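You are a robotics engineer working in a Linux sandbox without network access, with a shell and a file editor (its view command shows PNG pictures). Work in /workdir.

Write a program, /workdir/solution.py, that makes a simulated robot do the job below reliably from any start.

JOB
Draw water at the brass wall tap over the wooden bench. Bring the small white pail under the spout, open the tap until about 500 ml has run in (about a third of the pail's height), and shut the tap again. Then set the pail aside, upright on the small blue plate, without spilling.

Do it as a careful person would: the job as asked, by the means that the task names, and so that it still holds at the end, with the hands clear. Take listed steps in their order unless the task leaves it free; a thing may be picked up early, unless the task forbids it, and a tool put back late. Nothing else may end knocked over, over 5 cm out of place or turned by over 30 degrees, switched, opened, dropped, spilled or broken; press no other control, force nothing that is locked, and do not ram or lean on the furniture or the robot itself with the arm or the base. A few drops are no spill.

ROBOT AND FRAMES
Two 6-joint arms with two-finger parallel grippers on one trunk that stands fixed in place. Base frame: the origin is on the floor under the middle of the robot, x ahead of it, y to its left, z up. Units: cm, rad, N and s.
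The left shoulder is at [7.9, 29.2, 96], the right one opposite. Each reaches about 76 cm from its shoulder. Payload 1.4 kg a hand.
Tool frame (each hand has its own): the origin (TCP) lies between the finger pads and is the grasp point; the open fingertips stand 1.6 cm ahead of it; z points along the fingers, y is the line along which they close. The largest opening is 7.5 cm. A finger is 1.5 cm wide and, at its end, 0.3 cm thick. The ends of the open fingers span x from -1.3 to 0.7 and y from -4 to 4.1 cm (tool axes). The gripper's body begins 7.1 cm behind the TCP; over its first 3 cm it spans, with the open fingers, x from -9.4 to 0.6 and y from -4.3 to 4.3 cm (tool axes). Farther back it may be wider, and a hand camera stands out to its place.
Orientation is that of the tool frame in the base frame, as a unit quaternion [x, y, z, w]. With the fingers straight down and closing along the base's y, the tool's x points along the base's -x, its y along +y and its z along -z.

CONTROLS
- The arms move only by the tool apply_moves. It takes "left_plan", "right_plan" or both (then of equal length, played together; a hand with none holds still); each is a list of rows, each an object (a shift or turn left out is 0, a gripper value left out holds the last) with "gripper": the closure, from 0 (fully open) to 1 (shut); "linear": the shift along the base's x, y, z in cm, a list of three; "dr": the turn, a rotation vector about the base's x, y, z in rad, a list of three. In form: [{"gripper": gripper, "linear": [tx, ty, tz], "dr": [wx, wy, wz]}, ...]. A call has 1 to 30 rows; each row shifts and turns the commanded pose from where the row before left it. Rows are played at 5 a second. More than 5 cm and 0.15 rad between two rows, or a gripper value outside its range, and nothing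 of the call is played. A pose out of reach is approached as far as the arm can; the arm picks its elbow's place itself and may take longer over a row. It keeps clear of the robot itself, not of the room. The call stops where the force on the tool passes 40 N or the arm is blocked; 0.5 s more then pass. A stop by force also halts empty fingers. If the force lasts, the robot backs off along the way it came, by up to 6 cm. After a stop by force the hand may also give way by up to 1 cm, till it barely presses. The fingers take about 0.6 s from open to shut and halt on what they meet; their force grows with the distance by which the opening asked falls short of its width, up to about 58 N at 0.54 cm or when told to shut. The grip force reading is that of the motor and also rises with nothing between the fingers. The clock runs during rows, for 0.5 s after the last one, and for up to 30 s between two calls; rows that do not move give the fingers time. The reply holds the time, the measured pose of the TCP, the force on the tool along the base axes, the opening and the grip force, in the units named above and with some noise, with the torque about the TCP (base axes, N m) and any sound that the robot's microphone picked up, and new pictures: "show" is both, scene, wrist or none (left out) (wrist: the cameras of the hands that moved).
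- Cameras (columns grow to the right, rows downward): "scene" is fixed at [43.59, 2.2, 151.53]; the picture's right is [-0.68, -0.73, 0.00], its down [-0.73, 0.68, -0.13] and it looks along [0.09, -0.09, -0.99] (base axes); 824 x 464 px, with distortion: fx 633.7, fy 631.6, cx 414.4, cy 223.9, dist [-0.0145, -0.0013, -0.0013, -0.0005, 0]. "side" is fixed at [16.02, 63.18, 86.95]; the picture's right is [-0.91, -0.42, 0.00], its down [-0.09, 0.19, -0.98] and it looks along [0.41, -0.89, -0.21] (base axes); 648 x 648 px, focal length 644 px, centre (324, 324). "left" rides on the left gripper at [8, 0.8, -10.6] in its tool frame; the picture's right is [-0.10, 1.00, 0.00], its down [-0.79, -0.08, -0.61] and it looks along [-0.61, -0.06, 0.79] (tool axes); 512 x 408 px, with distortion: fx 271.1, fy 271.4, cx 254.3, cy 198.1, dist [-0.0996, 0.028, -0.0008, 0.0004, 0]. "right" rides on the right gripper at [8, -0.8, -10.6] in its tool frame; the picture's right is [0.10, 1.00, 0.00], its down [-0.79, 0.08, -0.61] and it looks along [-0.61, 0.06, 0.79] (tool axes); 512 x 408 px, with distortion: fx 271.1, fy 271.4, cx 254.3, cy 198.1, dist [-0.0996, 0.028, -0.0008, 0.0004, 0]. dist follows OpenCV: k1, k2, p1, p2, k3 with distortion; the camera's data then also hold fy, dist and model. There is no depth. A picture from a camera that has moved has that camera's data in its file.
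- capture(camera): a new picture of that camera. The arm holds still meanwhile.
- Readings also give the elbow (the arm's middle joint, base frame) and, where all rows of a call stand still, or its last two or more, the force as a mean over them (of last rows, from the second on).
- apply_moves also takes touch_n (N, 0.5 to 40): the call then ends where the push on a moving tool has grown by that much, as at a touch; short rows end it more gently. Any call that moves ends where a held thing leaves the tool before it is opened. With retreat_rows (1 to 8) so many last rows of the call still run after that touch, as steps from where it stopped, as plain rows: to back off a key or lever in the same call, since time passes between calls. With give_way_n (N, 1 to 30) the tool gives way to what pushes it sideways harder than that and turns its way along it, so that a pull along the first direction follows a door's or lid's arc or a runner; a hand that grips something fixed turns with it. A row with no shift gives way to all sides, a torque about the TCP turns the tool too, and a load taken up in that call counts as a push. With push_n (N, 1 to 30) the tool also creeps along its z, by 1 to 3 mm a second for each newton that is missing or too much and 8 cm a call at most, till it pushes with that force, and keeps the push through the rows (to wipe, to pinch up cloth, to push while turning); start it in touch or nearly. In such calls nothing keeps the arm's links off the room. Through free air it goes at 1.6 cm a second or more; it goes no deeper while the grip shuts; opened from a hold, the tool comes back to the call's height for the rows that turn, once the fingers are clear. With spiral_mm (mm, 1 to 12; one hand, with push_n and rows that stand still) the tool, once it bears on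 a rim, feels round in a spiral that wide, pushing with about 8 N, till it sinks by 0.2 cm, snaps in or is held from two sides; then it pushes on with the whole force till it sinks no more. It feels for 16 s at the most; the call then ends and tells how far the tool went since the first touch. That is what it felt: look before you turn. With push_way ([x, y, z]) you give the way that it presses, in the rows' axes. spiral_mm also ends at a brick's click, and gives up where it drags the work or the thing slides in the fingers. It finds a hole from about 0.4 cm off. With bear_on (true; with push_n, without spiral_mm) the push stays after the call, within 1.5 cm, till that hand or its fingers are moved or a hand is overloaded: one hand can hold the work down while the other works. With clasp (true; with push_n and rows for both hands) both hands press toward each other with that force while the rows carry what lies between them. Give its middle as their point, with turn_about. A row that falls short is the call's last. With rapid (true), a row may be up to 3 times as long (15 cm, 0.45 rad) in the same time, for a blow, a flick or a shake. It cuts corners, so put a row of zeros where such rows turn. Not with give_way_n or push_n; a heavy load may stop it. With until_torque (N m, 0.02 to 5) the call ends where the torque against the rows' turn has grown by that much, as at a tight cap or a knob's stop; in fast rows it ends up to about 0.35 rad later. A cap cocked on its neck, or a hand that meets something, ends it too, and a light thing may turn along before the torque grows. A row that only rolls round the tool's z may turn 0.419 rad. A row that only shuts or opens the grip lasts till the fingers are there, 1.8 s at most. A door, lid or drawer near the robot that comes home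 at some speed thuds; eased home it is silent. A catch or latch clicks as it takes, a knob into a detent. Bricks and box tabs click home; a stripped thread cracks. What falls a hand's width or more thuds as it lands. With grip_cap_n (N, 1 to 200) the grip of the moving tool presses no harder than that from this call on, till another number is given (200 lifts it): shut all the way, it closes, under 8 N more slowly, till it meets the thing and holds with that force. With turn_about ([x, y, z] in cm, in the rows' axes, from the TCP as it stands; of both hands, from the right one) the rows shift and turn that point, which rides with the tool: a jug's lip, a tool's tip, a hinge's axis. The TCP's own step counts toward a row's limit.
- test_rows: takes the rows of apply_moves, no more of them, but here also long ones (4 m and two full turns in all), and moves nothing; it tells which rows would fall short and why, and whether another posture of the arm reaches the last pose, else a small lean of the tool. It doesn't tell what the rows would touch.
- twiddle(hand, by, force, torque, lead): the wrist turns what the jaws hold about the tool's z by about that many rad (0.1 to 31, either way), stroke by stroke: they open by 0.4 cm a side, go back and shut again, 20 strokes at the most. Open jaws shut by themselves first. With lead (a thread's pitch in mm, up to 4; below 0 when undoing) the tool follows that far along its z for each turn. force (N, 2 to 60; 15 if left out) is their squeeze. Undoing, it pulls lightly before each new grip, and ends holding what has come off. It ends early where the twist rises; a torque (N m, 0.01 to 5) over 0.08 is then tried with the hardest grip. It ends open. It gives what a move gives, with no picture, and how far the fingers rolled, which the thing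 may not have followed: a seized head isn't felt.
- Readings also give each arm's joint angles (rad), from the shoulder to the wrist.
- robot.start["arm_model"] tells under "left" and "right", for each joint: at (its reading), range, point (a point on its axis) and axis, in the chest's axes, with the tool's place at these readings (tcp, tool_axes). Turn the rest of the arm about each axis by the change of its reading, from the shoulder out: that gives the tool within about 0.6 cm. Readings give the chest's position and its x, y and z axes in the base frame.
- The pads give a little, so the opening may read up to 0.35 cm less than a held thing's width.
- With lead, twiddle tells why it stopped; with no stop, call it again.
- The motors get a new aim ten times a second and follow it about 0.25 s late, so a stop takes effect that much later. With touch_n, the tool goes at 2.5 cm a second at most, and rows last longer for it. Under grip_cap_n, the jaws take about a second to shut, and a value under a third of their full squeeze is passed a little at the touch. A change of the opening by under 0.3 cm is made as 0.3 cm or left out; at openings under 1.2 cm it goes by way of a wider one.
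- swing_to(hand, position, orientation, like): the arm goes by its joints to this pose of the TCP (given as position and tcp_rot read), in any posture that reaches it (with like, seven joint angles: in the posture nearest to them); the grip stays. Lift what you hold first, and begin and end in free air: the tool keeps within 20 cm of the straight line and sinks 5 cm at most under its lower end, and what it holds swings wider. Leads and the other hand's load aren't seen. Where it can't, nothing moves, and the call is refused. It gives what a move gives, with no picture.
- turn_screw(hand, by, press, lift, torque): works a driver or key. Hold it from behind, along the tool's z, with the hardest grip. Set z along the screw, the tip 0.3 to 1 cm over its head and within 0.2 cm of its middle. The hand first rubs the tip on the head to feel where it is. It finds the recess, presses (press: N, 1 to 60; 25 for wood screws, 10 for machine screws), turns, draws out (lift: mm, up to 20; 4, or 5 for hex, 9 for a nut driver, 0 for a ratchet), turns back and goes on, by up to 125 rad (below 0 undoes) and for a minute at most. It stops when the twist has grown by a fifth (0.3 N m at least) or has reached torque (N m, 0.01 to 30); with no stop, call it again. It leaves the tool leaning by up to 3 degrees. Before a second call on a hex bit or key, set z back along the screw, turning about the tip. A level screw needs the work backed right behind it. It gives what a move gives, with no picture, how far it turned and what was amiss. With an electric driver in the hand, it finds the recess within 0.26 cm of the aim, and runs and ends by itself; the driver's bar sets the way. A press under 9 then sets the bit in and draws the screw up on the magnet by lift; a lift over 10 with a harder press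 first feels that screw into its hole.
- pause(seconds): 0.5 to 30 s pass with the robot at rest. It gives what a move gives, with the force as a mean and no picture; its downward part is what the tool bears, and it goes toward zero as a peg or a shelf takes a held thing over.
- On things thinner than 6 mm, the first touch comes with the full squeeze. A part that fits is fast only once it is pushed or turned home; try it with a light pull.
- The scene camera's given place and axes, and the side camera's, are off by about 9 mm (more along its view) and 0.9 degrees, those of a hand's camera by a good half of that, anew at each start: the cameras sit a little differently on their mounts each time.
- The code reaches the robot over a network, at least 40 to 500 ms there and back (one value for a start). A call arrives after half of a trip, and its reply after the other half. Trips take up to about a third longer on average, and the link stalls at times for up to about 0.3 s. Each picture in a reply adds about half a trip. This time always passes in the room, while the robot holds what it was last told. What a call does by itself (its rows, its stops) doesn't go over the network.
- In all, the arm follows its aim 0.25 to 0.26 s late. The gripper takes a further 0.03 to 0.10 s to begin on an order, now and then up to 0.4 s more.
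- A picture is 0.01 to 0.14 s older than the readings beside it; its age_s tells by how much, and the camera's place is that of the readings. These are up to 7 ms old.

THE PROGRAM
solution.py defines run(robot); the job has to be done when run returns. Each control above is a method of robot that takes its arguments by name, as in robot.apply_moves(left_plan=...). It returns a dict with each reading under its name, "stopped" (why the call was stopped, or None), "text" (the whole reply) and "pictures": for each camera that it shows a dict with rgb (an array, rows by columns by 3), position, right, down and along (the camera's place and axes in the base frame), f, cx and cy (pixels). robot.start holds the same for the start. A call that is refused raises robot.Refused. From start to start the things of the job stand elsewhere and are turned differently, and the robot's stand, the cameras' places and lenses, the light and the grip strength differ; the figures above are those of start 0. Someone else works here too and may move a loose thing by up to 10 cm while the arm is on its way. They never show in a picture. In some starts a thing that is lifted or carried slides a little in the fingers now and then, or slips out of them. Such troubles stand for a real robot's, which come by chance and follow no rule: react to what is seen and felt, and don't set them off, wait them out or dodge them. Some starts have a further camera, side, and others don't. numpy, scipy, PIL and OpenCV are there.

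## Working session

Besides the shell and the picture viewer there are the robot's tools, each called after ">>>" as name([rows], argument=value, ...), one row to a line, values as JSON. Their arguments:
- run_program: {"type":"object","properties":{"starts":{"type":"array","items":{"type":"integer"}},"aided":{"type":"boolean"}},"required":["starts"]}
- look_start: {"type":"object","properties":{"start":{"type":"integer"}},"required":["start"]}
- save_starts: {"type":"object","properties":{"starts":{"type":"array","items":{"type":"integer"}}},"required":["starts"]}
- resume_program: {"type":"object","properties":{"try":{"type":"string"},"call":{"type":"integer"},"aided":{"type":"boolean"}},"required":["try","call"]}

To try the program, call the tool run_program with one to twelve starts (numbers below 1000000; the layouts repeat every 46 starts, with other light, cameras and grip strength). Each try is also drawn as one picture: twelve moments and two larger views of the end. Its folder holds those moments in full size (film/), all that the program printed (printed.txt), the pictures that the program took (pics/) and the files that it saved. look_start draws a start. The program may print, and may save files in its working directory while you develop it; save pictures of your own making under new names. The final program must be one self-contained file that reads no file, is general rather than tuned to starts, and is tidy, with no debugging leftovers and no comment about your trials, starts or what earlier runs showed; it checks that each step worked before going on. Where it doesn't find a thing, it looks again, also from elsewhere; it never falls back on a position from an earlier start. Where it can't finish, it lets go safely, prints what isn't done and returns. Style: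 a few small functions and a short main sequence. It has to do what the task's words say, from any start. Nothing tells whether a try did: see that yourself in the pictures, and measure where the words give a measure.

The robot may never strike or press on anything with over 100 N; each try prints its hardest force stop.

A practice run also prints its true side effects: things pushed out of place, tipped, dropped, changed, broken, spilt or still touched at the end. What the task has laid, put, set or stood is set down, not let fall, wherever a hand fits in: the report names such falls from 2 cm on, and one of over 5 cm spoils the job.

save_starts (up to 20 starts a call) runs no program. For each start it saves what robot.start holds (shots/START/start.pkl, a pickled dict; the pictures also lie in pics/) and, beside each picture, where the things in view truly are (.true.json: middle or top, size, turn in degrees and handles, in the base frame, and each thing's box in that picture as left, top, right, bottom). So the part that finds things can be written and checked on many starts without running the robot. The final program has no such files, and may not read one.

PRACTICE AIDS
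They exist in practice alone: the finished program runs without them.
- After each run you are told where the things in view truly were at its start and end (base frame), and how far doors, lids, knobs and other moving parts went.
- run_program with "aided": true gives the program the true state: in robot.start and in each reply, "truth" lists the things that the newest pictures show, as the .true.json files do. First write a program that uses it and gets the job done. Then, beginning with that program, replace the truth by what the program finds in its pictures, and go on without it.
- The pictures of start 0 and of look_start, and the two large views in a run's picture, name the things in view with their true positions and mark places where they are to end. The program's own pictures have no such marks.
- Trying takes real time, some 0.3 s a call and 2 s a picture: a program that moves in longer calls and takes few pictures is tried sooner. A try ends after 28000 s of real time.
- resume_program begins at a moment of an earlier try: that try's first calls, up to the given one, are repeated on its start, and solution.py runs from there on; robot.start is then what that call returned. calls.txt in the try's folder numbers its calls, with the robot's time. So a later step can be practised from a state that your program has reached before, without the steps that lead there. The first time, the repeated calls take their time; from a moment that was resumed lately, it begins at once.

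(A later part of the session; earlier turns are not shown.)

>>> run_program(starts=[3,21,13,15,146,157,168,179,190,201,212,223], aided=true)

```text
start 3: the program ran to its end; ended at 394 s after 195 calls; force stops 0; side effects: none; picture: runs/050_start3/film.png
truly, at the start (base frame, cm): small berry pail middle [44.9, -15.1, 52.0], turned -76.0 degrees; side plate middle [44.1, 4.1, 46.2], turned 177.0 degrees; tap head middle [69.1, 0.0, 73.5], turned to 0.0 degrees (shut 0.0, open 85.0)
truly, at the end (base frame, cm): small berry pail middle [44.7, 3.0, 52.7], turned -74.0 degrees; side plate middle [44.6, 3.1, 46.2], turned 179.0 degrees
truly, parts that move: tap head turns from 0 (shut) to 85 (open) degrees: 0 at the start, 0 to 30.9 on the way, -0 at the end; shower flow control turns from 0 (shut) to 90 (open) degrees: 0 at the start, 0 to 0 on the way, 0 at the end
LEVEL head -3.5
LEVEL 12.7 s, timed 295, gauge 292 lean 9.8 off 17.1
LEVEL head -1.1
LEVEL 21.6 s, timed 501, gauge 490 lean 0.9 off 17.1
LEVEL 21.6 s, timed 501, gauge 501 lean 1.6 off 0.7
About 501 ml drawn; the tap is shut; the pail stands on the plate.

real 568 s, cpu 19 s, 154 MB

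start 21: the program ran to its end; ended at 303 s after 146 calls; force stops 0; side effects: none; picture: runs/050_start21/film.png
truly, at the start (base frame, cm): small berry pail middle [51.3, -10.2, 52.0], turned -137.0 degrees; side plate middle [45.1, 16.2, 46.2], turned 27.0 degrees; shower flow control middle [68.9, -22.5, 104.0], turned to 0.0 degrees (shut 0.0, open 90.0); tap head middle [69.1, 0.0, 73.5], turned to 0.0 degrees (shut 0.0, open 85.0)
truly, at the end (base frame, cm): small berry pail middle [45.8, 15.3, 52.7], turned -120.0 degrees; side plate middle [45.7, 15.3, 46.2], turned 28.0 degrees; shower flow control middle [68.9, -22.5, 104.0], turned to 0.0 degrees (shut 0.0, open 90.0)
truly, parts that move: shower flow control turns from 0 (shut) to 90 (open) degrees: 0 at the start, 0 to 0 on the way, 0 at the end; tap head turns from 0 (shut) to 85 (open) degrees: 0 at the start, 0 to 30.9 on the way, -0 at the end
LEVEL head -0.9
LEVEL 12.7 s, timed 295, gauge 302 lean 12.3 off 20.7
LEVEL head 0.1
Setback: the left arm stopped in row 9 (left hand): the arm was blocked; the commanded pose is now the measured one.
Setback: the left arm stopped in row 8 (left hand): the arm was blocked; the commanded pose is now the measured one.
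LEVEL 21.6 s, timed 501, gauge 506 lean 1.8 off 0.6
About 501 ml drawn; the tap is shut; the pail stands on the plate.

real 449 s, cpu 15 s, 157 MB

start 13: the program ran to its end; ended at 509 s after 276 calls; force stops 0; side effects: none; picture: runs/050_start13/film.png
truly, at the start (base frame, cm): small berry pail middle [55.5, -6.3, 52.0], turned 101.0 degrees; side plate middle [46.4, 22.2, 46.2], turned -115.0 degrees; shower heat control middle [68.9, -47.5, 104.0], turned to 0.0 degrees (shut 0.0, open 180.0)
truly, at the end (base frame, cm): small berry pail middle [47.2, 21.8, 52.7], turned 133.0 degrees; side plate middle [47.2, 21.9, 46.2], turned -117.0 degrees; shower flow control middle [68.9, -22.5, 104.0], turned to 0.0 degrees (shut 0.0, open 90.0)
truly, parts that move: shower heat control turns from 0 (shut) to 180 (open) degrees: 0 at the start, 0 to 0 on the way, 0 at the end; shower flow control turns from 0 (shut) to 90 (open) degrees: 0 at the start, 0 to 0 on the way, 0 at the end; tap head turns from 0 (shut) to 85 (open) degrees: 0 at the start, 0 to 30.5 on the way, -0 at the end
LEVEL head -0.6
LEVEL 12.4 s, timed 288, gauge 282 lean 12.2 off 24.5
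LEVEL head -0.6
LEVEL 21.6 s, timed 501, gauge 473 lean 0.9 off 25.1
Setback: the left arm stopped in row 4 (left hand): the held thing left the tool; the commanded pose is now the measured one.
Setback: the left arm stopped in row 8 (left hand): the held thing left the tool; the commanded pose is now the measured one.
Setback: the fingers missed the pail's rim.
LEVEL 21.6 s, timed 501, gauge 484 lean 1.8 off 0.7
About 501 ml drawn; the tap is shut; the pail stands on the plate.

real 835 s, cpu 43 s, 156 MB

start 15: the program ran to its end; ended at 283 s after 151 calls; force stops 0; side effects: none; picture: runs/050_start15/film.png
truly, at the start (base frame, cm): small berry pail middle [46.4, -11.5, 52.0], turned 22.0 degrees; side plate middle [50.6, 23.8, 46.2], turned 70.0 degrees; shower flow control middle [68.9, -22.5, 104.0], turned to 0.0 degrees (shut 0.0, open 90.0)
truly, at the end (base frame, cm): small berry pail middle [52.0, 23.0, 52.7], turned 54.0 degrees; side plate middle [52.0, 23.2, 46.2], turned 72.0 degrees; shower flow control middle [68.9, -22.5, 104.0], turned to 0.0 degrees (shut 0.0, open 90.0)
truly, parts that move: shower flow control turns from 0 (shut) to 90 (open) degrees: 0 at the start, 0 to 0 on the way, 0 at the end; tap head turns from 0 (shut) to 85 (open) degrees: 0 at the start, 0 to 29.6 on the way, -0 at the end
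LEVEL head 0.2
LEVEL 12.7 s, timed 295, gauge 287 lean 10.6 off 22.5
LEVEL head -0.2
LEVEL 21.3 s, timed 494, gauge 484 lean 0.9 off 22.5
LEVEL 21.3 s, timed 494, gauge 462 lean 4.2 off 1.2
About 494 ml drawn; the tap is shut; the pail stands on the plate.

real 428 s, cpu 17 s, 161 MB

start 146: the program ran to its end; ended at 300 s after 180 calls; force stops 0; side effects: none; picture: runs/050_start146/film.png
truly, at the start (base frame, cm): small berry pail middle [43.2, -20.5, 52.0], turned -97.0 degrees; side plate middle [48.6, 19.8, 46.2], turned -26.0 degrees; shower flow control middle [63.9, -17.5, 104.0], turned to 0.0 degrees (shut 0.0, open 90.0); tap head middle [64.1, 5.0, 73.5], turned to 0.0 degrees (shut 0.0, open 85.0)
truly, at the end (base frame, cm): small berry pail middle [48.2, 19.3, 52.7], turned -67.0 degrees; side plate middle [48.3, 19.5, 46.2], turned -26.0 degrees; shower flow control middle [63.9, -17.5, 104.0], turned to 0.0 degrees (shut 0.0, open 90.0); shower heat control middle [63.9, -42.5, 104.0], turned to 0.0 degrees (shut 0.0, open 180.0); tap head middle [64.1, 5.0, 73.5], turned to -0.0 degrees (shut 0.0, open 85.0)
truly, parts that move: shower flow control turns from 0 (shut) to 90 (open) degrees: 0 at the start, 0 to 0 on the way, 0 at the end; tap head turns from 0 (shut) to 85 (open) degrees: 0 at the start, 0 to 31.9 on the way, -0 at the end; shower heat control turns from 0 (shut) to 180 (open) degrees: 0 at the start, 0 to 0 on the way, 0 at the end
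LEVEL held up 60 hold<carry<fill<work
LEVEL head 1.8
LEVEL 12.3 s, timed 285, gauge 323 lean 10.7 off 14.2
LEVEL head 1.8
LEVEL 21.5 s, timed 499, gauge 545 lean 3.1 off 14.8
LEVEL 21.5 s, timed 499, gauge 529 lean 1.2 off 0.6
About 499 ml drawn; the tap is shut; the pail stands on the plate.

real 473 s, cpu 19 s, 153 MB

start 157: the program ran to its end; ended at 306 s after 184 calls; force stops 0; side effects: none; picture: runs/050_start157/film.png
truly, at the start (base frame, cm): small berry pail middle [55.8, -29.4, 52.0], turned -147.0 degrees; side plate middle [50.0, 14.9, 46.2], turned 106.0 degrees; shower flow control middle [68.9, -22.5, 104.0], turned to 0.0 degrees (shut 0.0, open 90.0); tap head middle [69.1, 0.0, 73.5], turned to 0.0 degrees (shut 0.0, open 85.0); shower heat control middle [68.9, -47.5, 104.0], turned to 0.0 degrees (shut 0.0, open 180.0)
truly, at the end (base frame, cm): small berry pail middle [50.6, 14.1, 52.7], turned -108.0 degrees; side plate middle [50.5, 14.2, 46.2], turned 108.0 degrees; shower flow control middle [68.9, -22.5, 104.0], turned to 0.0 degrees (shut 0.0, open 90.0)
truly, parts that move: shower flow control turns from 0 (shut) to 90 (open) degrees: 0 at the start, 0 to 0 on the way, 0 at the end; tap head turns from 0 (shut) to 85 (open) degrees: 0 at the start, 0 to 30.4 on the way, -0 at the end; shower heat control turns from 0 (shut) to 180 (open) degrees: 0 at the start, 0 to 0 on the way, 0 at the end
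LEVEL head -2.1
LEVEL 12.4 s, timed 288, gauge 271 lean 14.2 off 16.6
LEVEL head -1.9
LEVEL 21.6 s, timed 501, gauge 479 lean 1.5 off 16.4
LEVEL 21.6 s, timed 501, gauge 495 lean 1.1 off 0.6
About 501 ml drawn; the tap is shut; the pail stands on the plate.

real 460 s, cpu 17 s, 157 MB

start 168: the program ran to its end; ended at 377 s after 199 calls; force stops 0; side effects: none; picture: runs/050_start168/film.png
truly, at the start (base frame, cm): small berry pail middle [35.9, -34.6, 52.0], turned -81.0 degrees; side plate middle [39.3, -3.9, 46.2], turned 25.0 degrees; shower flow control middle [58.9, -27.5, 104.0], turned to 0.0 degrees (shut 0.0, open 90.0); shower heat control middle [58.9, -52.5, 104.0], turned to 0.0 degrees (shut 0.0, open 180.0); tap head middle [59.1, -5.0, 73.5], turned to 0.0 degrees (shut 0.0, open 85.0)
truly, at the end (base frame, cm): small berry pail middle [40.1, -6.0, 52.9], turned -38.0 degrees; side plate middle [40.1, -5.8, 46.2], turned 27.0 degrees; shower flow control middle [58.9, -27.5, 104.0], turned to 0.0 degrees (shut 0.0, open 90.0); tap head middle [59.1, -5.0, 73.5], turned to -0.0 degrees (shut 0.0, open 85.0); shower heat control middle [58.9, -52.5, 104.0], turned to 0.0 degrees (shut 0.0, open 180.0)
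truly, parts that move: shower flow control turns from 0 (shut) to 90 (open) degrees: 0 at the start, 0 to 0 on the way, 0 at the end; shower heat control turns from 0 (shut) to 180 (open) degrees: 0 at the start, 0 to 0 on the way, 0 at the end; tap head turns from 0 (shut) to 85 (open) degrees: 0 at the start, 0 to 31.7 on the way, -0 at the end
LEVEL head -0.3
LEVEL 12.4 s, timed 288, gauge 344 lean 12.9 off 11.6
LEVEL head -0.9
LEVEL 22.0 s, timed 510, gauge 529 lean 1.3 off 12.2
LEVEL 22.0 s, timed 510, gauge 545 lean 4.2 off 0.5
About 510 ml drawn; the tap is shut; the pail stands on the plate.

real 592 s, cpu 24 s, 158 MB

start 179: the program ran to its end; ended at 317 s after 189 calls; force stops 0; side effects: none; picture: runs/050_start179/film.png
truly, at the start (base frame, cm): small berry pail middle [54.5, -32.8, 52.0], turned 49.0 degrees; side plate middle [53.7, 9.9, 46.2], turned -32.0 degrees; shower flow control middle [68.9, -22.5, 104.0], turned to 0.0 degrees (shut 0.0, open 90.0); tap head middle [69.1, 0.0, 73.5], turned to 0.0 degrees (shut 0.0, open 85.0); shower heat control middle [68.9, -47.5, 104.0], turned to 0.0 degrees (shut 0.0, open 180.0)
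truly, at the end (base frame, cm): small berry pail middle [53.7, 9.2, 52.7], turned 111.0 degrees; side plate middle [54.0, 9.2, 46.2], turned -28.0 degrees; shower flow control middle [68.9, -22.5, 104.0], turned to 0.0 degrees (shut 0.0, open 90.0)
truly, parts that move: shower flow control turns from 0 (shut) to 90 (open) degrees: 0 at the start, 0 to 0 on the way, 0 at the end; tap head turns from 0 (shut) to 85 (open) degrees: 0 at the start, 0 to 30.9 on the way, -0 at the end; shower heat control turns from 0 (shut) to 180 (open) degrees: 0 at the start, 0 to 0 on the way, 0 at the end
LEVEL head -2.1
LEVEL 12.4 s, timed 288, gauge 297 lean 12.0 off 9.8
LEVEL head -3.0
LEVEL 21.6 s, timed 501, gauge 446 lean 2.9 off 10.8
LEVEL 21.6 s, timed 501, gauge 490 lean 2.7 off 0.8
About 501 ml drawn; the tap is shut; the pail stands on the plate.

real 492 s, cpu 19 s, 157 MB

start 190: the program ran to its end; ended at 323 s after 160 calls; force stops 0; side effects: none; picture: runs/050_start190/film.png
truly, at the start (base frame, cm): small berry pail middle [51.3, -20.3, 52.0], turned -171.0 degrees; side plate middle [47.4, 11.8, 46.2], turned -18.0 degrees; shower flow control middle [63.9, -17.5, 104.0], turned to 0.0 degrees (shut 0.0, open 90.0); shower heat control middle [63.9, -42.5, 104.0], turned to 0.0 degrees (shut 0.0, open 180.0); tap head middle [64.1, 5.0, 73.5], turned to 0.0 degrees (shut 0.0, open 85.0)
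truly, at the end (base frame, cm): small berry pail middle [48.1, 10.9, 52.7], turned -157.0 degrees; side plate middle [48.0, 10.9, 46.2], turned -14.0 degrees; shower flow control middle [63.9, -17.5, 104.0], turned to 0.0 degrees (shut 0.0, open 90.0); shower heat control middle [63.9, -42.5, 104.0], turned to 0.0 degrees (shut 0.0, open 180.0)
truly, parts that move: shower flow control turns from 0 (shut) to 90 (open) degrees: 0 at the start, 0 to 0 on the way, 0 at the end; shower heat control turns from 0 (shut) to 180 (open) degrees: 0 at the start, 0 to 0 on the way, 0 at the end; tap head turns from 0 (shut) to 85 (open) degrees: 0 at the start, 0 to 31.3 on the way, -0 at the end
LEVEL head -0.1
LEVEL 12.7 s, timed 295, gauge 318 lean 11.0 off 9.3
LEVEL head -2.6
LEVEL 21.4 s, timed 496, gauge 518 lean 2.0 off 9.8
LEVEL 21.4 s, timed 496, gauge 506 lean 2.3 off 0.9
About 496 ml drawn; the tap is shut; the pail stands on the plate.

real 470 s, cpu 19 s, 157 MB

start 201: the program ran to its end; ended at 313 s after 170 calls; force stops 0; side effects: none; picture: runs/050_start201/film.png
truly, at the start (base frame, cm): small berry pail middle [46.3, -12.6, 52.0], turned -118.0 degrees; side plate middle [35.6, 18.8, 46.2], turned -167.0 degrees; shower flow control middle [58.9, -17.5, 104.0], turned to 0.0 degrees (shut 0.0, open 90.0); tap head middle [59.1, 5.0, 73.5], turned to 0.0 degrees (shut 0.0, open 85.0)
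truly, at the end (base frame, cm): small berry pail middle [36.0, 17.7, 53.0], turned -100.0 degrees; side plate middle [35.9, 17.9, 46.2], turned -165.0 degrees; shower flow control middle [58.9, -17.5, 104.0], turned to 0.0 degrees (shut 0.0, open 90.0); tap head middle [59.1, 5.0, 73.5], turned to -0.0 degrees (shut 0.0, open 85.0)
truly, parts that move: shower flow control turns from 0 (shut) to 90 (open) degrees: 0 at the start, 0 to 0 on the way, 0 at the end; tap head turns from 0 (shut) to 85 (open) degrees: 0 at the start, 0 to 30.7 on the way, -0 at the end
Setback: the pail is out of the left hand's reach.
LEVEL head -1.7
LEVEL 11.9 s, timed 276, gauge 297 lean 12.0 off 19.3
LEVEL head -0.9
LEVEL 21.7 s, timed 503, gauge 501 lean 2.3 off 19.1
LEVEL 21.7 s, timed 503, gauge 501 lean 2.5 off 0.5
About 503 ml drawn; the tap is shut; the pail stands on the plate.

real 483 s, cpu 23 s, 159 MB

start 212: the program ran to its end; ended at 551 s after 285 calls; force stops 0; side effects: none; picture: runs/050_start212/film.png
truly, at the start (base frame, cm): small berry pail middle [40.1, -19.6, 52.0], turned -80.0 degrees; side plate middle [46.3, 1.9, 46.2], turned 79.0 degrees; shower flow control middle [63.9, -22.5, 104.0], turned to 0.0 degrees (shut 0.0, open 90.0); tap head middle [64.1, 0.0, 73.5], turned to 0.0 degrees (shut 0.0, open 85.0)
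truly, at the end (base frame, cm): small berry pail middle [46.7, 1.2, 52.7], turned -40.0 degrees; side plate middle [46.9, 1.1, 46.2], turned 82.0 degrees; shower flow control middle [63.9, -22.5, 104.0], turned to 0.0 degrees (shut 0.0, open 90.0); shower heat control middle [63.9, -47.5, 104.0], turned to 0.0 degrees (shut 0.0, open 180.0)
truly, parts that move: shower flow control turns from 0 (shut) to 90 (open) degrees: 0 at the start, 0 to 0 on the way, 0 at the end; tap head turns from 0 (shut) to 85 (open) degrees: 0 at the start, 0 to 30.3 on the way, -0 at the end; shower heat control turns from 0 (shut) to 180 (open) degrees: 0 at the start, 0 to 0 on the way, 0 at the end
LEVEL held up 61 hold<carry<fill<work
LEVEL head 0.4
LEVEL 12.4 s, timed 288, gauge 287 lean 8.1 off 9.1
Setback: the left arm stopped in row 4 (left hand): the held thing left the tool; the commanded pose is now the measured one.
LEVEL head 1.0
LEVEL 22.2 s, timed 515, gauge 479 lean 2.3 off 9.9
LEVEL 22.2 s, timed 515, gauge 501 lean 1.5 off 0.7
About 515 ml drawn; the tap is shut; the pail stands on the plate.

real 820 s, cpu 43 s, 154 MB

start 223: the program ran to its end; ended at 346 s after 171 calls; force stops 0; side effects: none; picture: runs/050_start223/film.png
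truly, at the start (base frame, cm): small berry pail middle [54.0, -23.2, 52.0], turned 11.0 degrees; side plate middle [41.8, 12.5, 46.2], turned 55.0 degrees; tap head middle [64.1, 0.0, 73.5], turned to 0.0 degrees (shut 0.0, open 85.0); shower flow control middle [63.9, -22.5, 104.0], turned to 0.0 degrees (shut 0.0, open 90.0)
truly, at the end (base frame, cm): small berry pail middle [42.6, 11.2, 52.7], turned 28.0 degrees; side plate middle [42.5, 11.3, 46.2], turned 59.0 degrees; shower flow control middle [63.9, -22.5, 104.0], turned to 0.0 degrees (shut 0.0, open 90.0)
truly, parts that move: tap head turns from 0 (shut) to 85 (open) degrees: 0 at the start, 0 to 31.8 on the way, -0 at the end; shower flow control turns from 0 (shut) to 90 (open) degrees: 0 at the start, 0 to 0 on the way, 0 at the end
LEVEL head -0.8
LEVEL 12.7 s, timed 295, gauge 329 lean 10.9 off 16.8
LEVEL head -0.0
LEVEL 21.6 s, timed 501, gauge 495 lean 2.3 off 17.5
LEVEL 21.6 s, timed 501, gauge 534 lean 1.9 off 0.5
About 501 ml drawn; the tap is shut; the pail stands on the plate.

real 510 s, cpu 21 s, 156 MB
```

```bash
cd /workdir; wc -l p1.py p2.py; cat p1.py
```

```text
  225 p1.py
  562 p2.py
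  787 total
"""Draw about 500 ml at the wall tap into the pail, and stand the pail on the plate.

The left hand carries the pail by its rim; the right hand works the tap and lends its camera.
Lengths are in cm, angles in degrees, poses are 4x4 matrices in the base frame.
"""
from contextlib import suppress

import cv2
import numpy as np
from numpy.linalg import inv, norm
from scipy.ndimage import map_coordinates
from scipy.optimize import least_squares
from scipy.spatial.transform import Rotation

BENCH_Z, WELL_Z, PLATE_Z, TAP_Z = 45.0, 45.8, 47.3, 74.2     # bench top, plate well and rim, tap cross
PAIL_HEIGHT, RIM_RADIUS, BASE_RADIUS, INNER_RADIUS, PLATE_RADIUS = 14.0, 6.92, 5.6, 5.45, 8.9
RIM_Z = BENCH_Z + PAIL_HEIGHT
SPOUT = np.array([-4.9, 0.0, -11.6])                         # outlet, from the middle of the tap's cross
EDGE, RIDGE = ((-1, 1.0), (1, -1.0)), ((-2, -0.5), (0, 1.0), (2, -0.5))   # (offset, weight) across a line


class Trouble(Exception):
    """A step did not work."""


def frame(shift=(0, 0, 0), turn=(0, 0, 0)):
    """The pose with this position and rotation vector."""
    pose = np.eye(4)
    pose[:3, :3], pose[:3, 3] = Rotation.from_rotvec(np.radians(turn)).as_matrix(), shift
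    return pose


def turn_of(pose):
    return np.degrees(Rotation.from_matrix(pose[:3, :3]).as_rotvec())


def bearing(way):
    return np.degrees(np.arctan2(way[1], way[0]))


def apart(a, b):
    """The level distance between two places."""
    return norm(a[:2] - b[:2])


def cylinder(a, b, radius, turns=False):
    """Points round both ends of a cylinder; the fourth column marks parts that turn with their thing."""
    axis = np.subtract(b, a) + [0, 0, 1e-9]
    across = np.linalg.svd([axis])[2][1:]
    angles = np.linspace(0, 2 * np.pi, 64, endpoint=False)
    circle = radius * np.c_[np.cos(angles), np.sin(angles)] @ across
    return np.c_[np.r_[circle + a, circle + b], np.full(128, turns)]


def ring(radius, height=0):
    return cylinder((0, 0, height), (0, 0, height), radius, True)


def tap_parts():
    bend = [(0, 0, -5.1), (-2.8, 0, -5.1), (-4.2, 0, -5.95), (-4.9, 0, -8.1), SPOUT]
    rods = np.array([(1, 0, 0), (0, 1, 0), (-1, 0, 0), (0, -1, 0)])
    return ([cylinder(a, b, 1.03) for a, b in zip(bend, bend[1:])]
            + [cylinder((0, 0, -4.9), (5.6, 0, -4.9), 1.2), cylinder((5.6, 0, -4.9), (5.8, 0, -4.9), 2.9)]
            + [cylinder((0, 0, a), (0, 0, b), r) for a, b, r in ((-6.5, -2.85, 1.5), (-3, 0, 0.95), (-0.9, 0.5, 1.2))]
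            + [cylinder(a * rod, b * rod, r, True) for rod in rods for a, b, r in ((0, 3.45, 0.4), (3, 3.25, 0.58))])


# ---------------------------------------------------------------- seeing

class Thing:
    """A shape to look for: its state (position, rotation vector) and how far each of these six may be off."""

    def __init__(self, name, parts, profile, near, doubt):
        self.name, self.parts, self.profile = name, parts, profile
        self.state, self.doubt = np.r_[near, 0.0, 0.0, 0.0], np.array(doubt, float)

    @property
    def at(self):
        return self.state[:3]

    @property
    def pose(self):
        return frame(self.at, self.state[3:])

    @property
    def lean(self):
        return norm(self.state[3:5])

    def place(self, points, state):
        turned = Rotation.from_rotvec(np.radians(state[3:])).apply(points[:, :3])
        return state[:3] + np.where(points[:, 3:] > 0.5, turned, points[:, :3])


class View:
    """A picture, freed of distortion, with a map for each thing of how much its pixels look like that thing."""

    def __init__(self, picture, camera):
        self.camera = camera
        self.focal, self.centre = np.array([picture["f"], picture["fy"]]), np.array([picture["cx"], picture["cy"]])
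        lens = np.r_[np.c_[np.diag(self.focal), self.centre], [[0, 0, 1]]]
        rgb = cv2.undistort(picture["rgb"].astype(np.float32), lens, np.array(picture["dist"], float))
        rgb = cv2.GaussianBlur(rgb, (0, 0), 0.7) + 20
        rgb /= np.median(rgb[rgb[..., 2] >= np.percentile(rgb[..., 2], 85)], axis=0)
        log = np.log(rgb)
        self.light, warmth = log.mean(2), log[..., :2].mean(2) - log[..., 2]
        ridge = cv2.morphologyEx(rgb[..., 2], cv2.MORPH_TOPHAT, np.ones((9, 9)))
        brass = np.clip((warmth + 0.25 * np.minimum(self.light, 0)) / 0.4, 0, 1)
        bridged = cv2.morphologyEx(brass, cv2.MORPH_CLOSE, np.ones((15, 15)))
        white = np.clip((0.32 - cv2.erode(warmth, np.ones((3, 3)))) / 0.15, 0, 1) * (self.light > -0.6)
        self.cues = {"tap": np.where(self.light < -0.6, bridged, brass),
                     "plate": np.clip(0.5 - warmth / 0.6, 0, 1) * (cv2.erode(warmth, np.ones((9, 9))) < -0.15),
                     "pail": np.tanh(ridge / 0.12) * white,
                     "water": -self.light - warmth}

    def pixels(self, points, camera=None):
        camera = self.camera if camera is None else camera
        local = (points - camera[:3, 3]) @ camera[:3, :3]
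        return local[..., :2] / np.maximum(local[..., 2:], 1) * self.focal + self.centre

    def response(self, thing, pixels, normals, width):
        """How well lines through these pixels, lying across these normals, match a thing's outline."""
        cue = cv2.GaussianBlur(self.cues[thing.name], (0, 0), width / 2)
        return sum(weight * map_coordinates(cue, np.moveaxis(pixels + offset * width * normals, -1, 0)[::-1],
                                            order=1, mode="nearest") for offset, weight in thing.profile)

    def outline(self, thing, state):
        """Points along a thing's silhouette, in its own frame, and their outward normals in the picture."""
        covered, points, normals = np.zeros(self.light.shape, np.float32), [], []
        for part in thing.parts:
            pixels = self.pixels(thing.place(part, state))
            hull = cv2.convexHull(pixels.astype(np.float32), returnPoints=False)[:, 0]
            cv2.fillConvexPoly(covered, pixels[hull].round().astype(np.int32), 1)
            hull = np.r_[hull, hull[0]]
            sides = np.diff(pixels[hull], axis=0)
            length = np.r_[0, np.cumsum(norm(sides, axis=1))]
            along = np.arange(0.1, length[-1], max(2.5, length[-1] / 150))
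            points.append(np.transpose([np.interp(along, length, column) for column in part[hull].T]))
            sides = sides[np.searchsorted(length, along) - 1]
            normals.append(sides[:, ::-1] * [1, -1] / norm(sides, axis=1)[:, None])
        points, normals = np.vstack(points), np.vstack(normals)
        beside = self.pixels(thing.place(points, state)) + 2 * normals
        free = map_coordinates(covered, beside.T[::-1], order=0) == 0
        return points[free], normals[free]

    def scan(self, thing, state):
        """The best match of a thing's outline on a grid of places round a state, and the state that gives it."""
        points, normals = self.outline(thing, state)
        some = slice(None, None, max(1, len(points) // 60))
        distance = norm(thing.at - self.camera[:3, 3])
        step = max(0.5, distance / 70)
        shifts = np.stack(np.meshgrid(*[np.linspace(-reach, reach, int(2 * reach / step) | 1)
                                        for reach in thing.doubt[:3] + 3.5]), -1).reshape(-1, 1, 3)
        placed, width = thing.place(points[some], state), 250 * step / distance
        score = np.concatenate([self.response(thing, self.pixels(placed + batch), normals[some], width).mean(1)
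                                for batch in np.array_split(shifts, 1 + len(shifts) // 4000)])
        return score.max(), state + np.r_[shifts[score.argmax(), 0], 0, 0, 0]

    def search(self, thing):
        """The state at which a thing matches best; one that may lean any way is tried at several leans."""
        leans = (-11, 0, 11) if thing.doubt[3] > 8 else (0,)
        matches = [self.scan(thing, thing.state + (0, 0, 0, x, y, 0)) for x in leans for y in leans]
        return max(matches, key=lambda match: match[0])[1]

    def trace(self, thing, state, camera, reach):
        """Outline points whose line is found within reach pixels, and their share of the outline in the picture."""
        points, normals = self.outline(thing, state)
        pixels, offsets = self.pixels(thing.place(points, state), camera), np.arange(-reach, reach + 0.1, 0.2)
        tried = pixels[:, None] + offsets[:, None] * normals[:, None]
        response = self.response(thing, tried, normals[:, None], 1.4)
        best = response.argmax(1)
        shown = np.all((pixels > 0) & (pixels < self.light.shape[::-1]), axis=1)
        found = shown & (response.max(1) > 0.15) & (best > 0) & (best < len(offsets) - 1)
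        return (points[found], normals[found], tried[found, best[found]]), found.mean() / max(shown.mean(), 0.7)


def fit(view, camera, things, states, doubt):
    """Adjust the camera's pose and the things' states till the outlines lie on the picture's lines."""
    expected = np.r_[np.zeros(6), np.ravel([thing.state for thing in things])]
    doubt = np.r_[doubt, np.ravel([thing.doubt for thing in things])]
    values = np.ravel(states)

    def misfit(values, traces, slack):
        offset, *states = values.reshape(-1, 6)
        moved = camera @ frame(offset[:3], offset[3:])
        gaps = [((view.pixels(thing.place(points, state), moved) - pixels) * normals).sum(1)
                for thing, state, (points, normals, pixels) in zip(things, states, traces)]
        return np.r_[slack * np.arctan(np.concatenate(gaps) / slack) / 1.5, (values - expected) / doubt]

    for reach in (11, 8, 5, 3, 2, 2):
        offset, *states = values.reshape(-1, 6)
        view.camera = camera @ frame(offset[:3], offset[3:])
        traces, shares = zip(*[view.trace(thing, state, view.camera, reach) for thing, state in zip(things, states)])
        values = least_squares(misfit, values, args=(traces, reach / 2), x_scale="jac", max_nfev=8).x
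    return values.reshape(-1, 6), shares[-1]


def recognise(view, things, doubt):
    """Find those things that the picture shows, and update their states and the view's camera."""
    camera, seen, states = view.camera, [], np.zeros((1, 6))
    for thing in things:
        trial, share = fit(view, camera, seen + [thing], np.r_[states, [view.search(thing)]], doubt)
        if share > {"tap": 0.45, "plate": 0.3, "pail": 0.45 if thing.doubt[0] > 3 else 0.35}[thing.name]:
            seen, states = seen + [thing], trial
        view.camera = camera @ frame(states[0, :3], states[0, 3:])
    for thing, state in zip(seen, states[1:]):
        thing.state = state
    return seen


def gauge(view, pail):
    """The water in the pail in ml, from the line that it draws on the far wall."""
    pose, flare = pail.pose, (RIM_RADIUS - BASE_RADIUS) / PAIL_HEIGHT
    eye, levels = (inv(pose) @ view.camera)[:3, 3], np.arange(1, 11, 0.05)[:, None]
    angles = np.radians(bearing(-eye) + np.arange(-75, 76))
    outward = np.array([np.cos(angles), np.sin(angles)])
    slant = pose[2, :2] @ outward / pose[2, 2]
    radius = (INNER_RADIUS + flare * levels) / (1 + flare * slant)
    wall = np.dstack([radius * outward[0], radius * outward[1], levels - PAIL_HEIGHT - radius * slant])
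    mouth = wall + (eye - wall) * wall[..., 2:] / (wall[..., 2:] - eye[2])
    pixels = view.pixels(wall @ pose[:3, :3].T + pail.at)
    cue = cv2.blur(map_coordinates(view.cues["water"], pixels.T[::-1], order=1).T, (9, 5))
    steps = np.where(norm(mouth, axis=2)[:-12] < RIM_RADIUS - 0.6, cue[:-12] - cue[12:], 0)
    score = np.median(steps, axis=1)
    level = levels[score.argmax() + 6, 0]
    return np.pi * (INNER_RADIUS + flare * level / 2) ** 2 * (level - 0.5) if score.max() > 0.05 else 0.0
```

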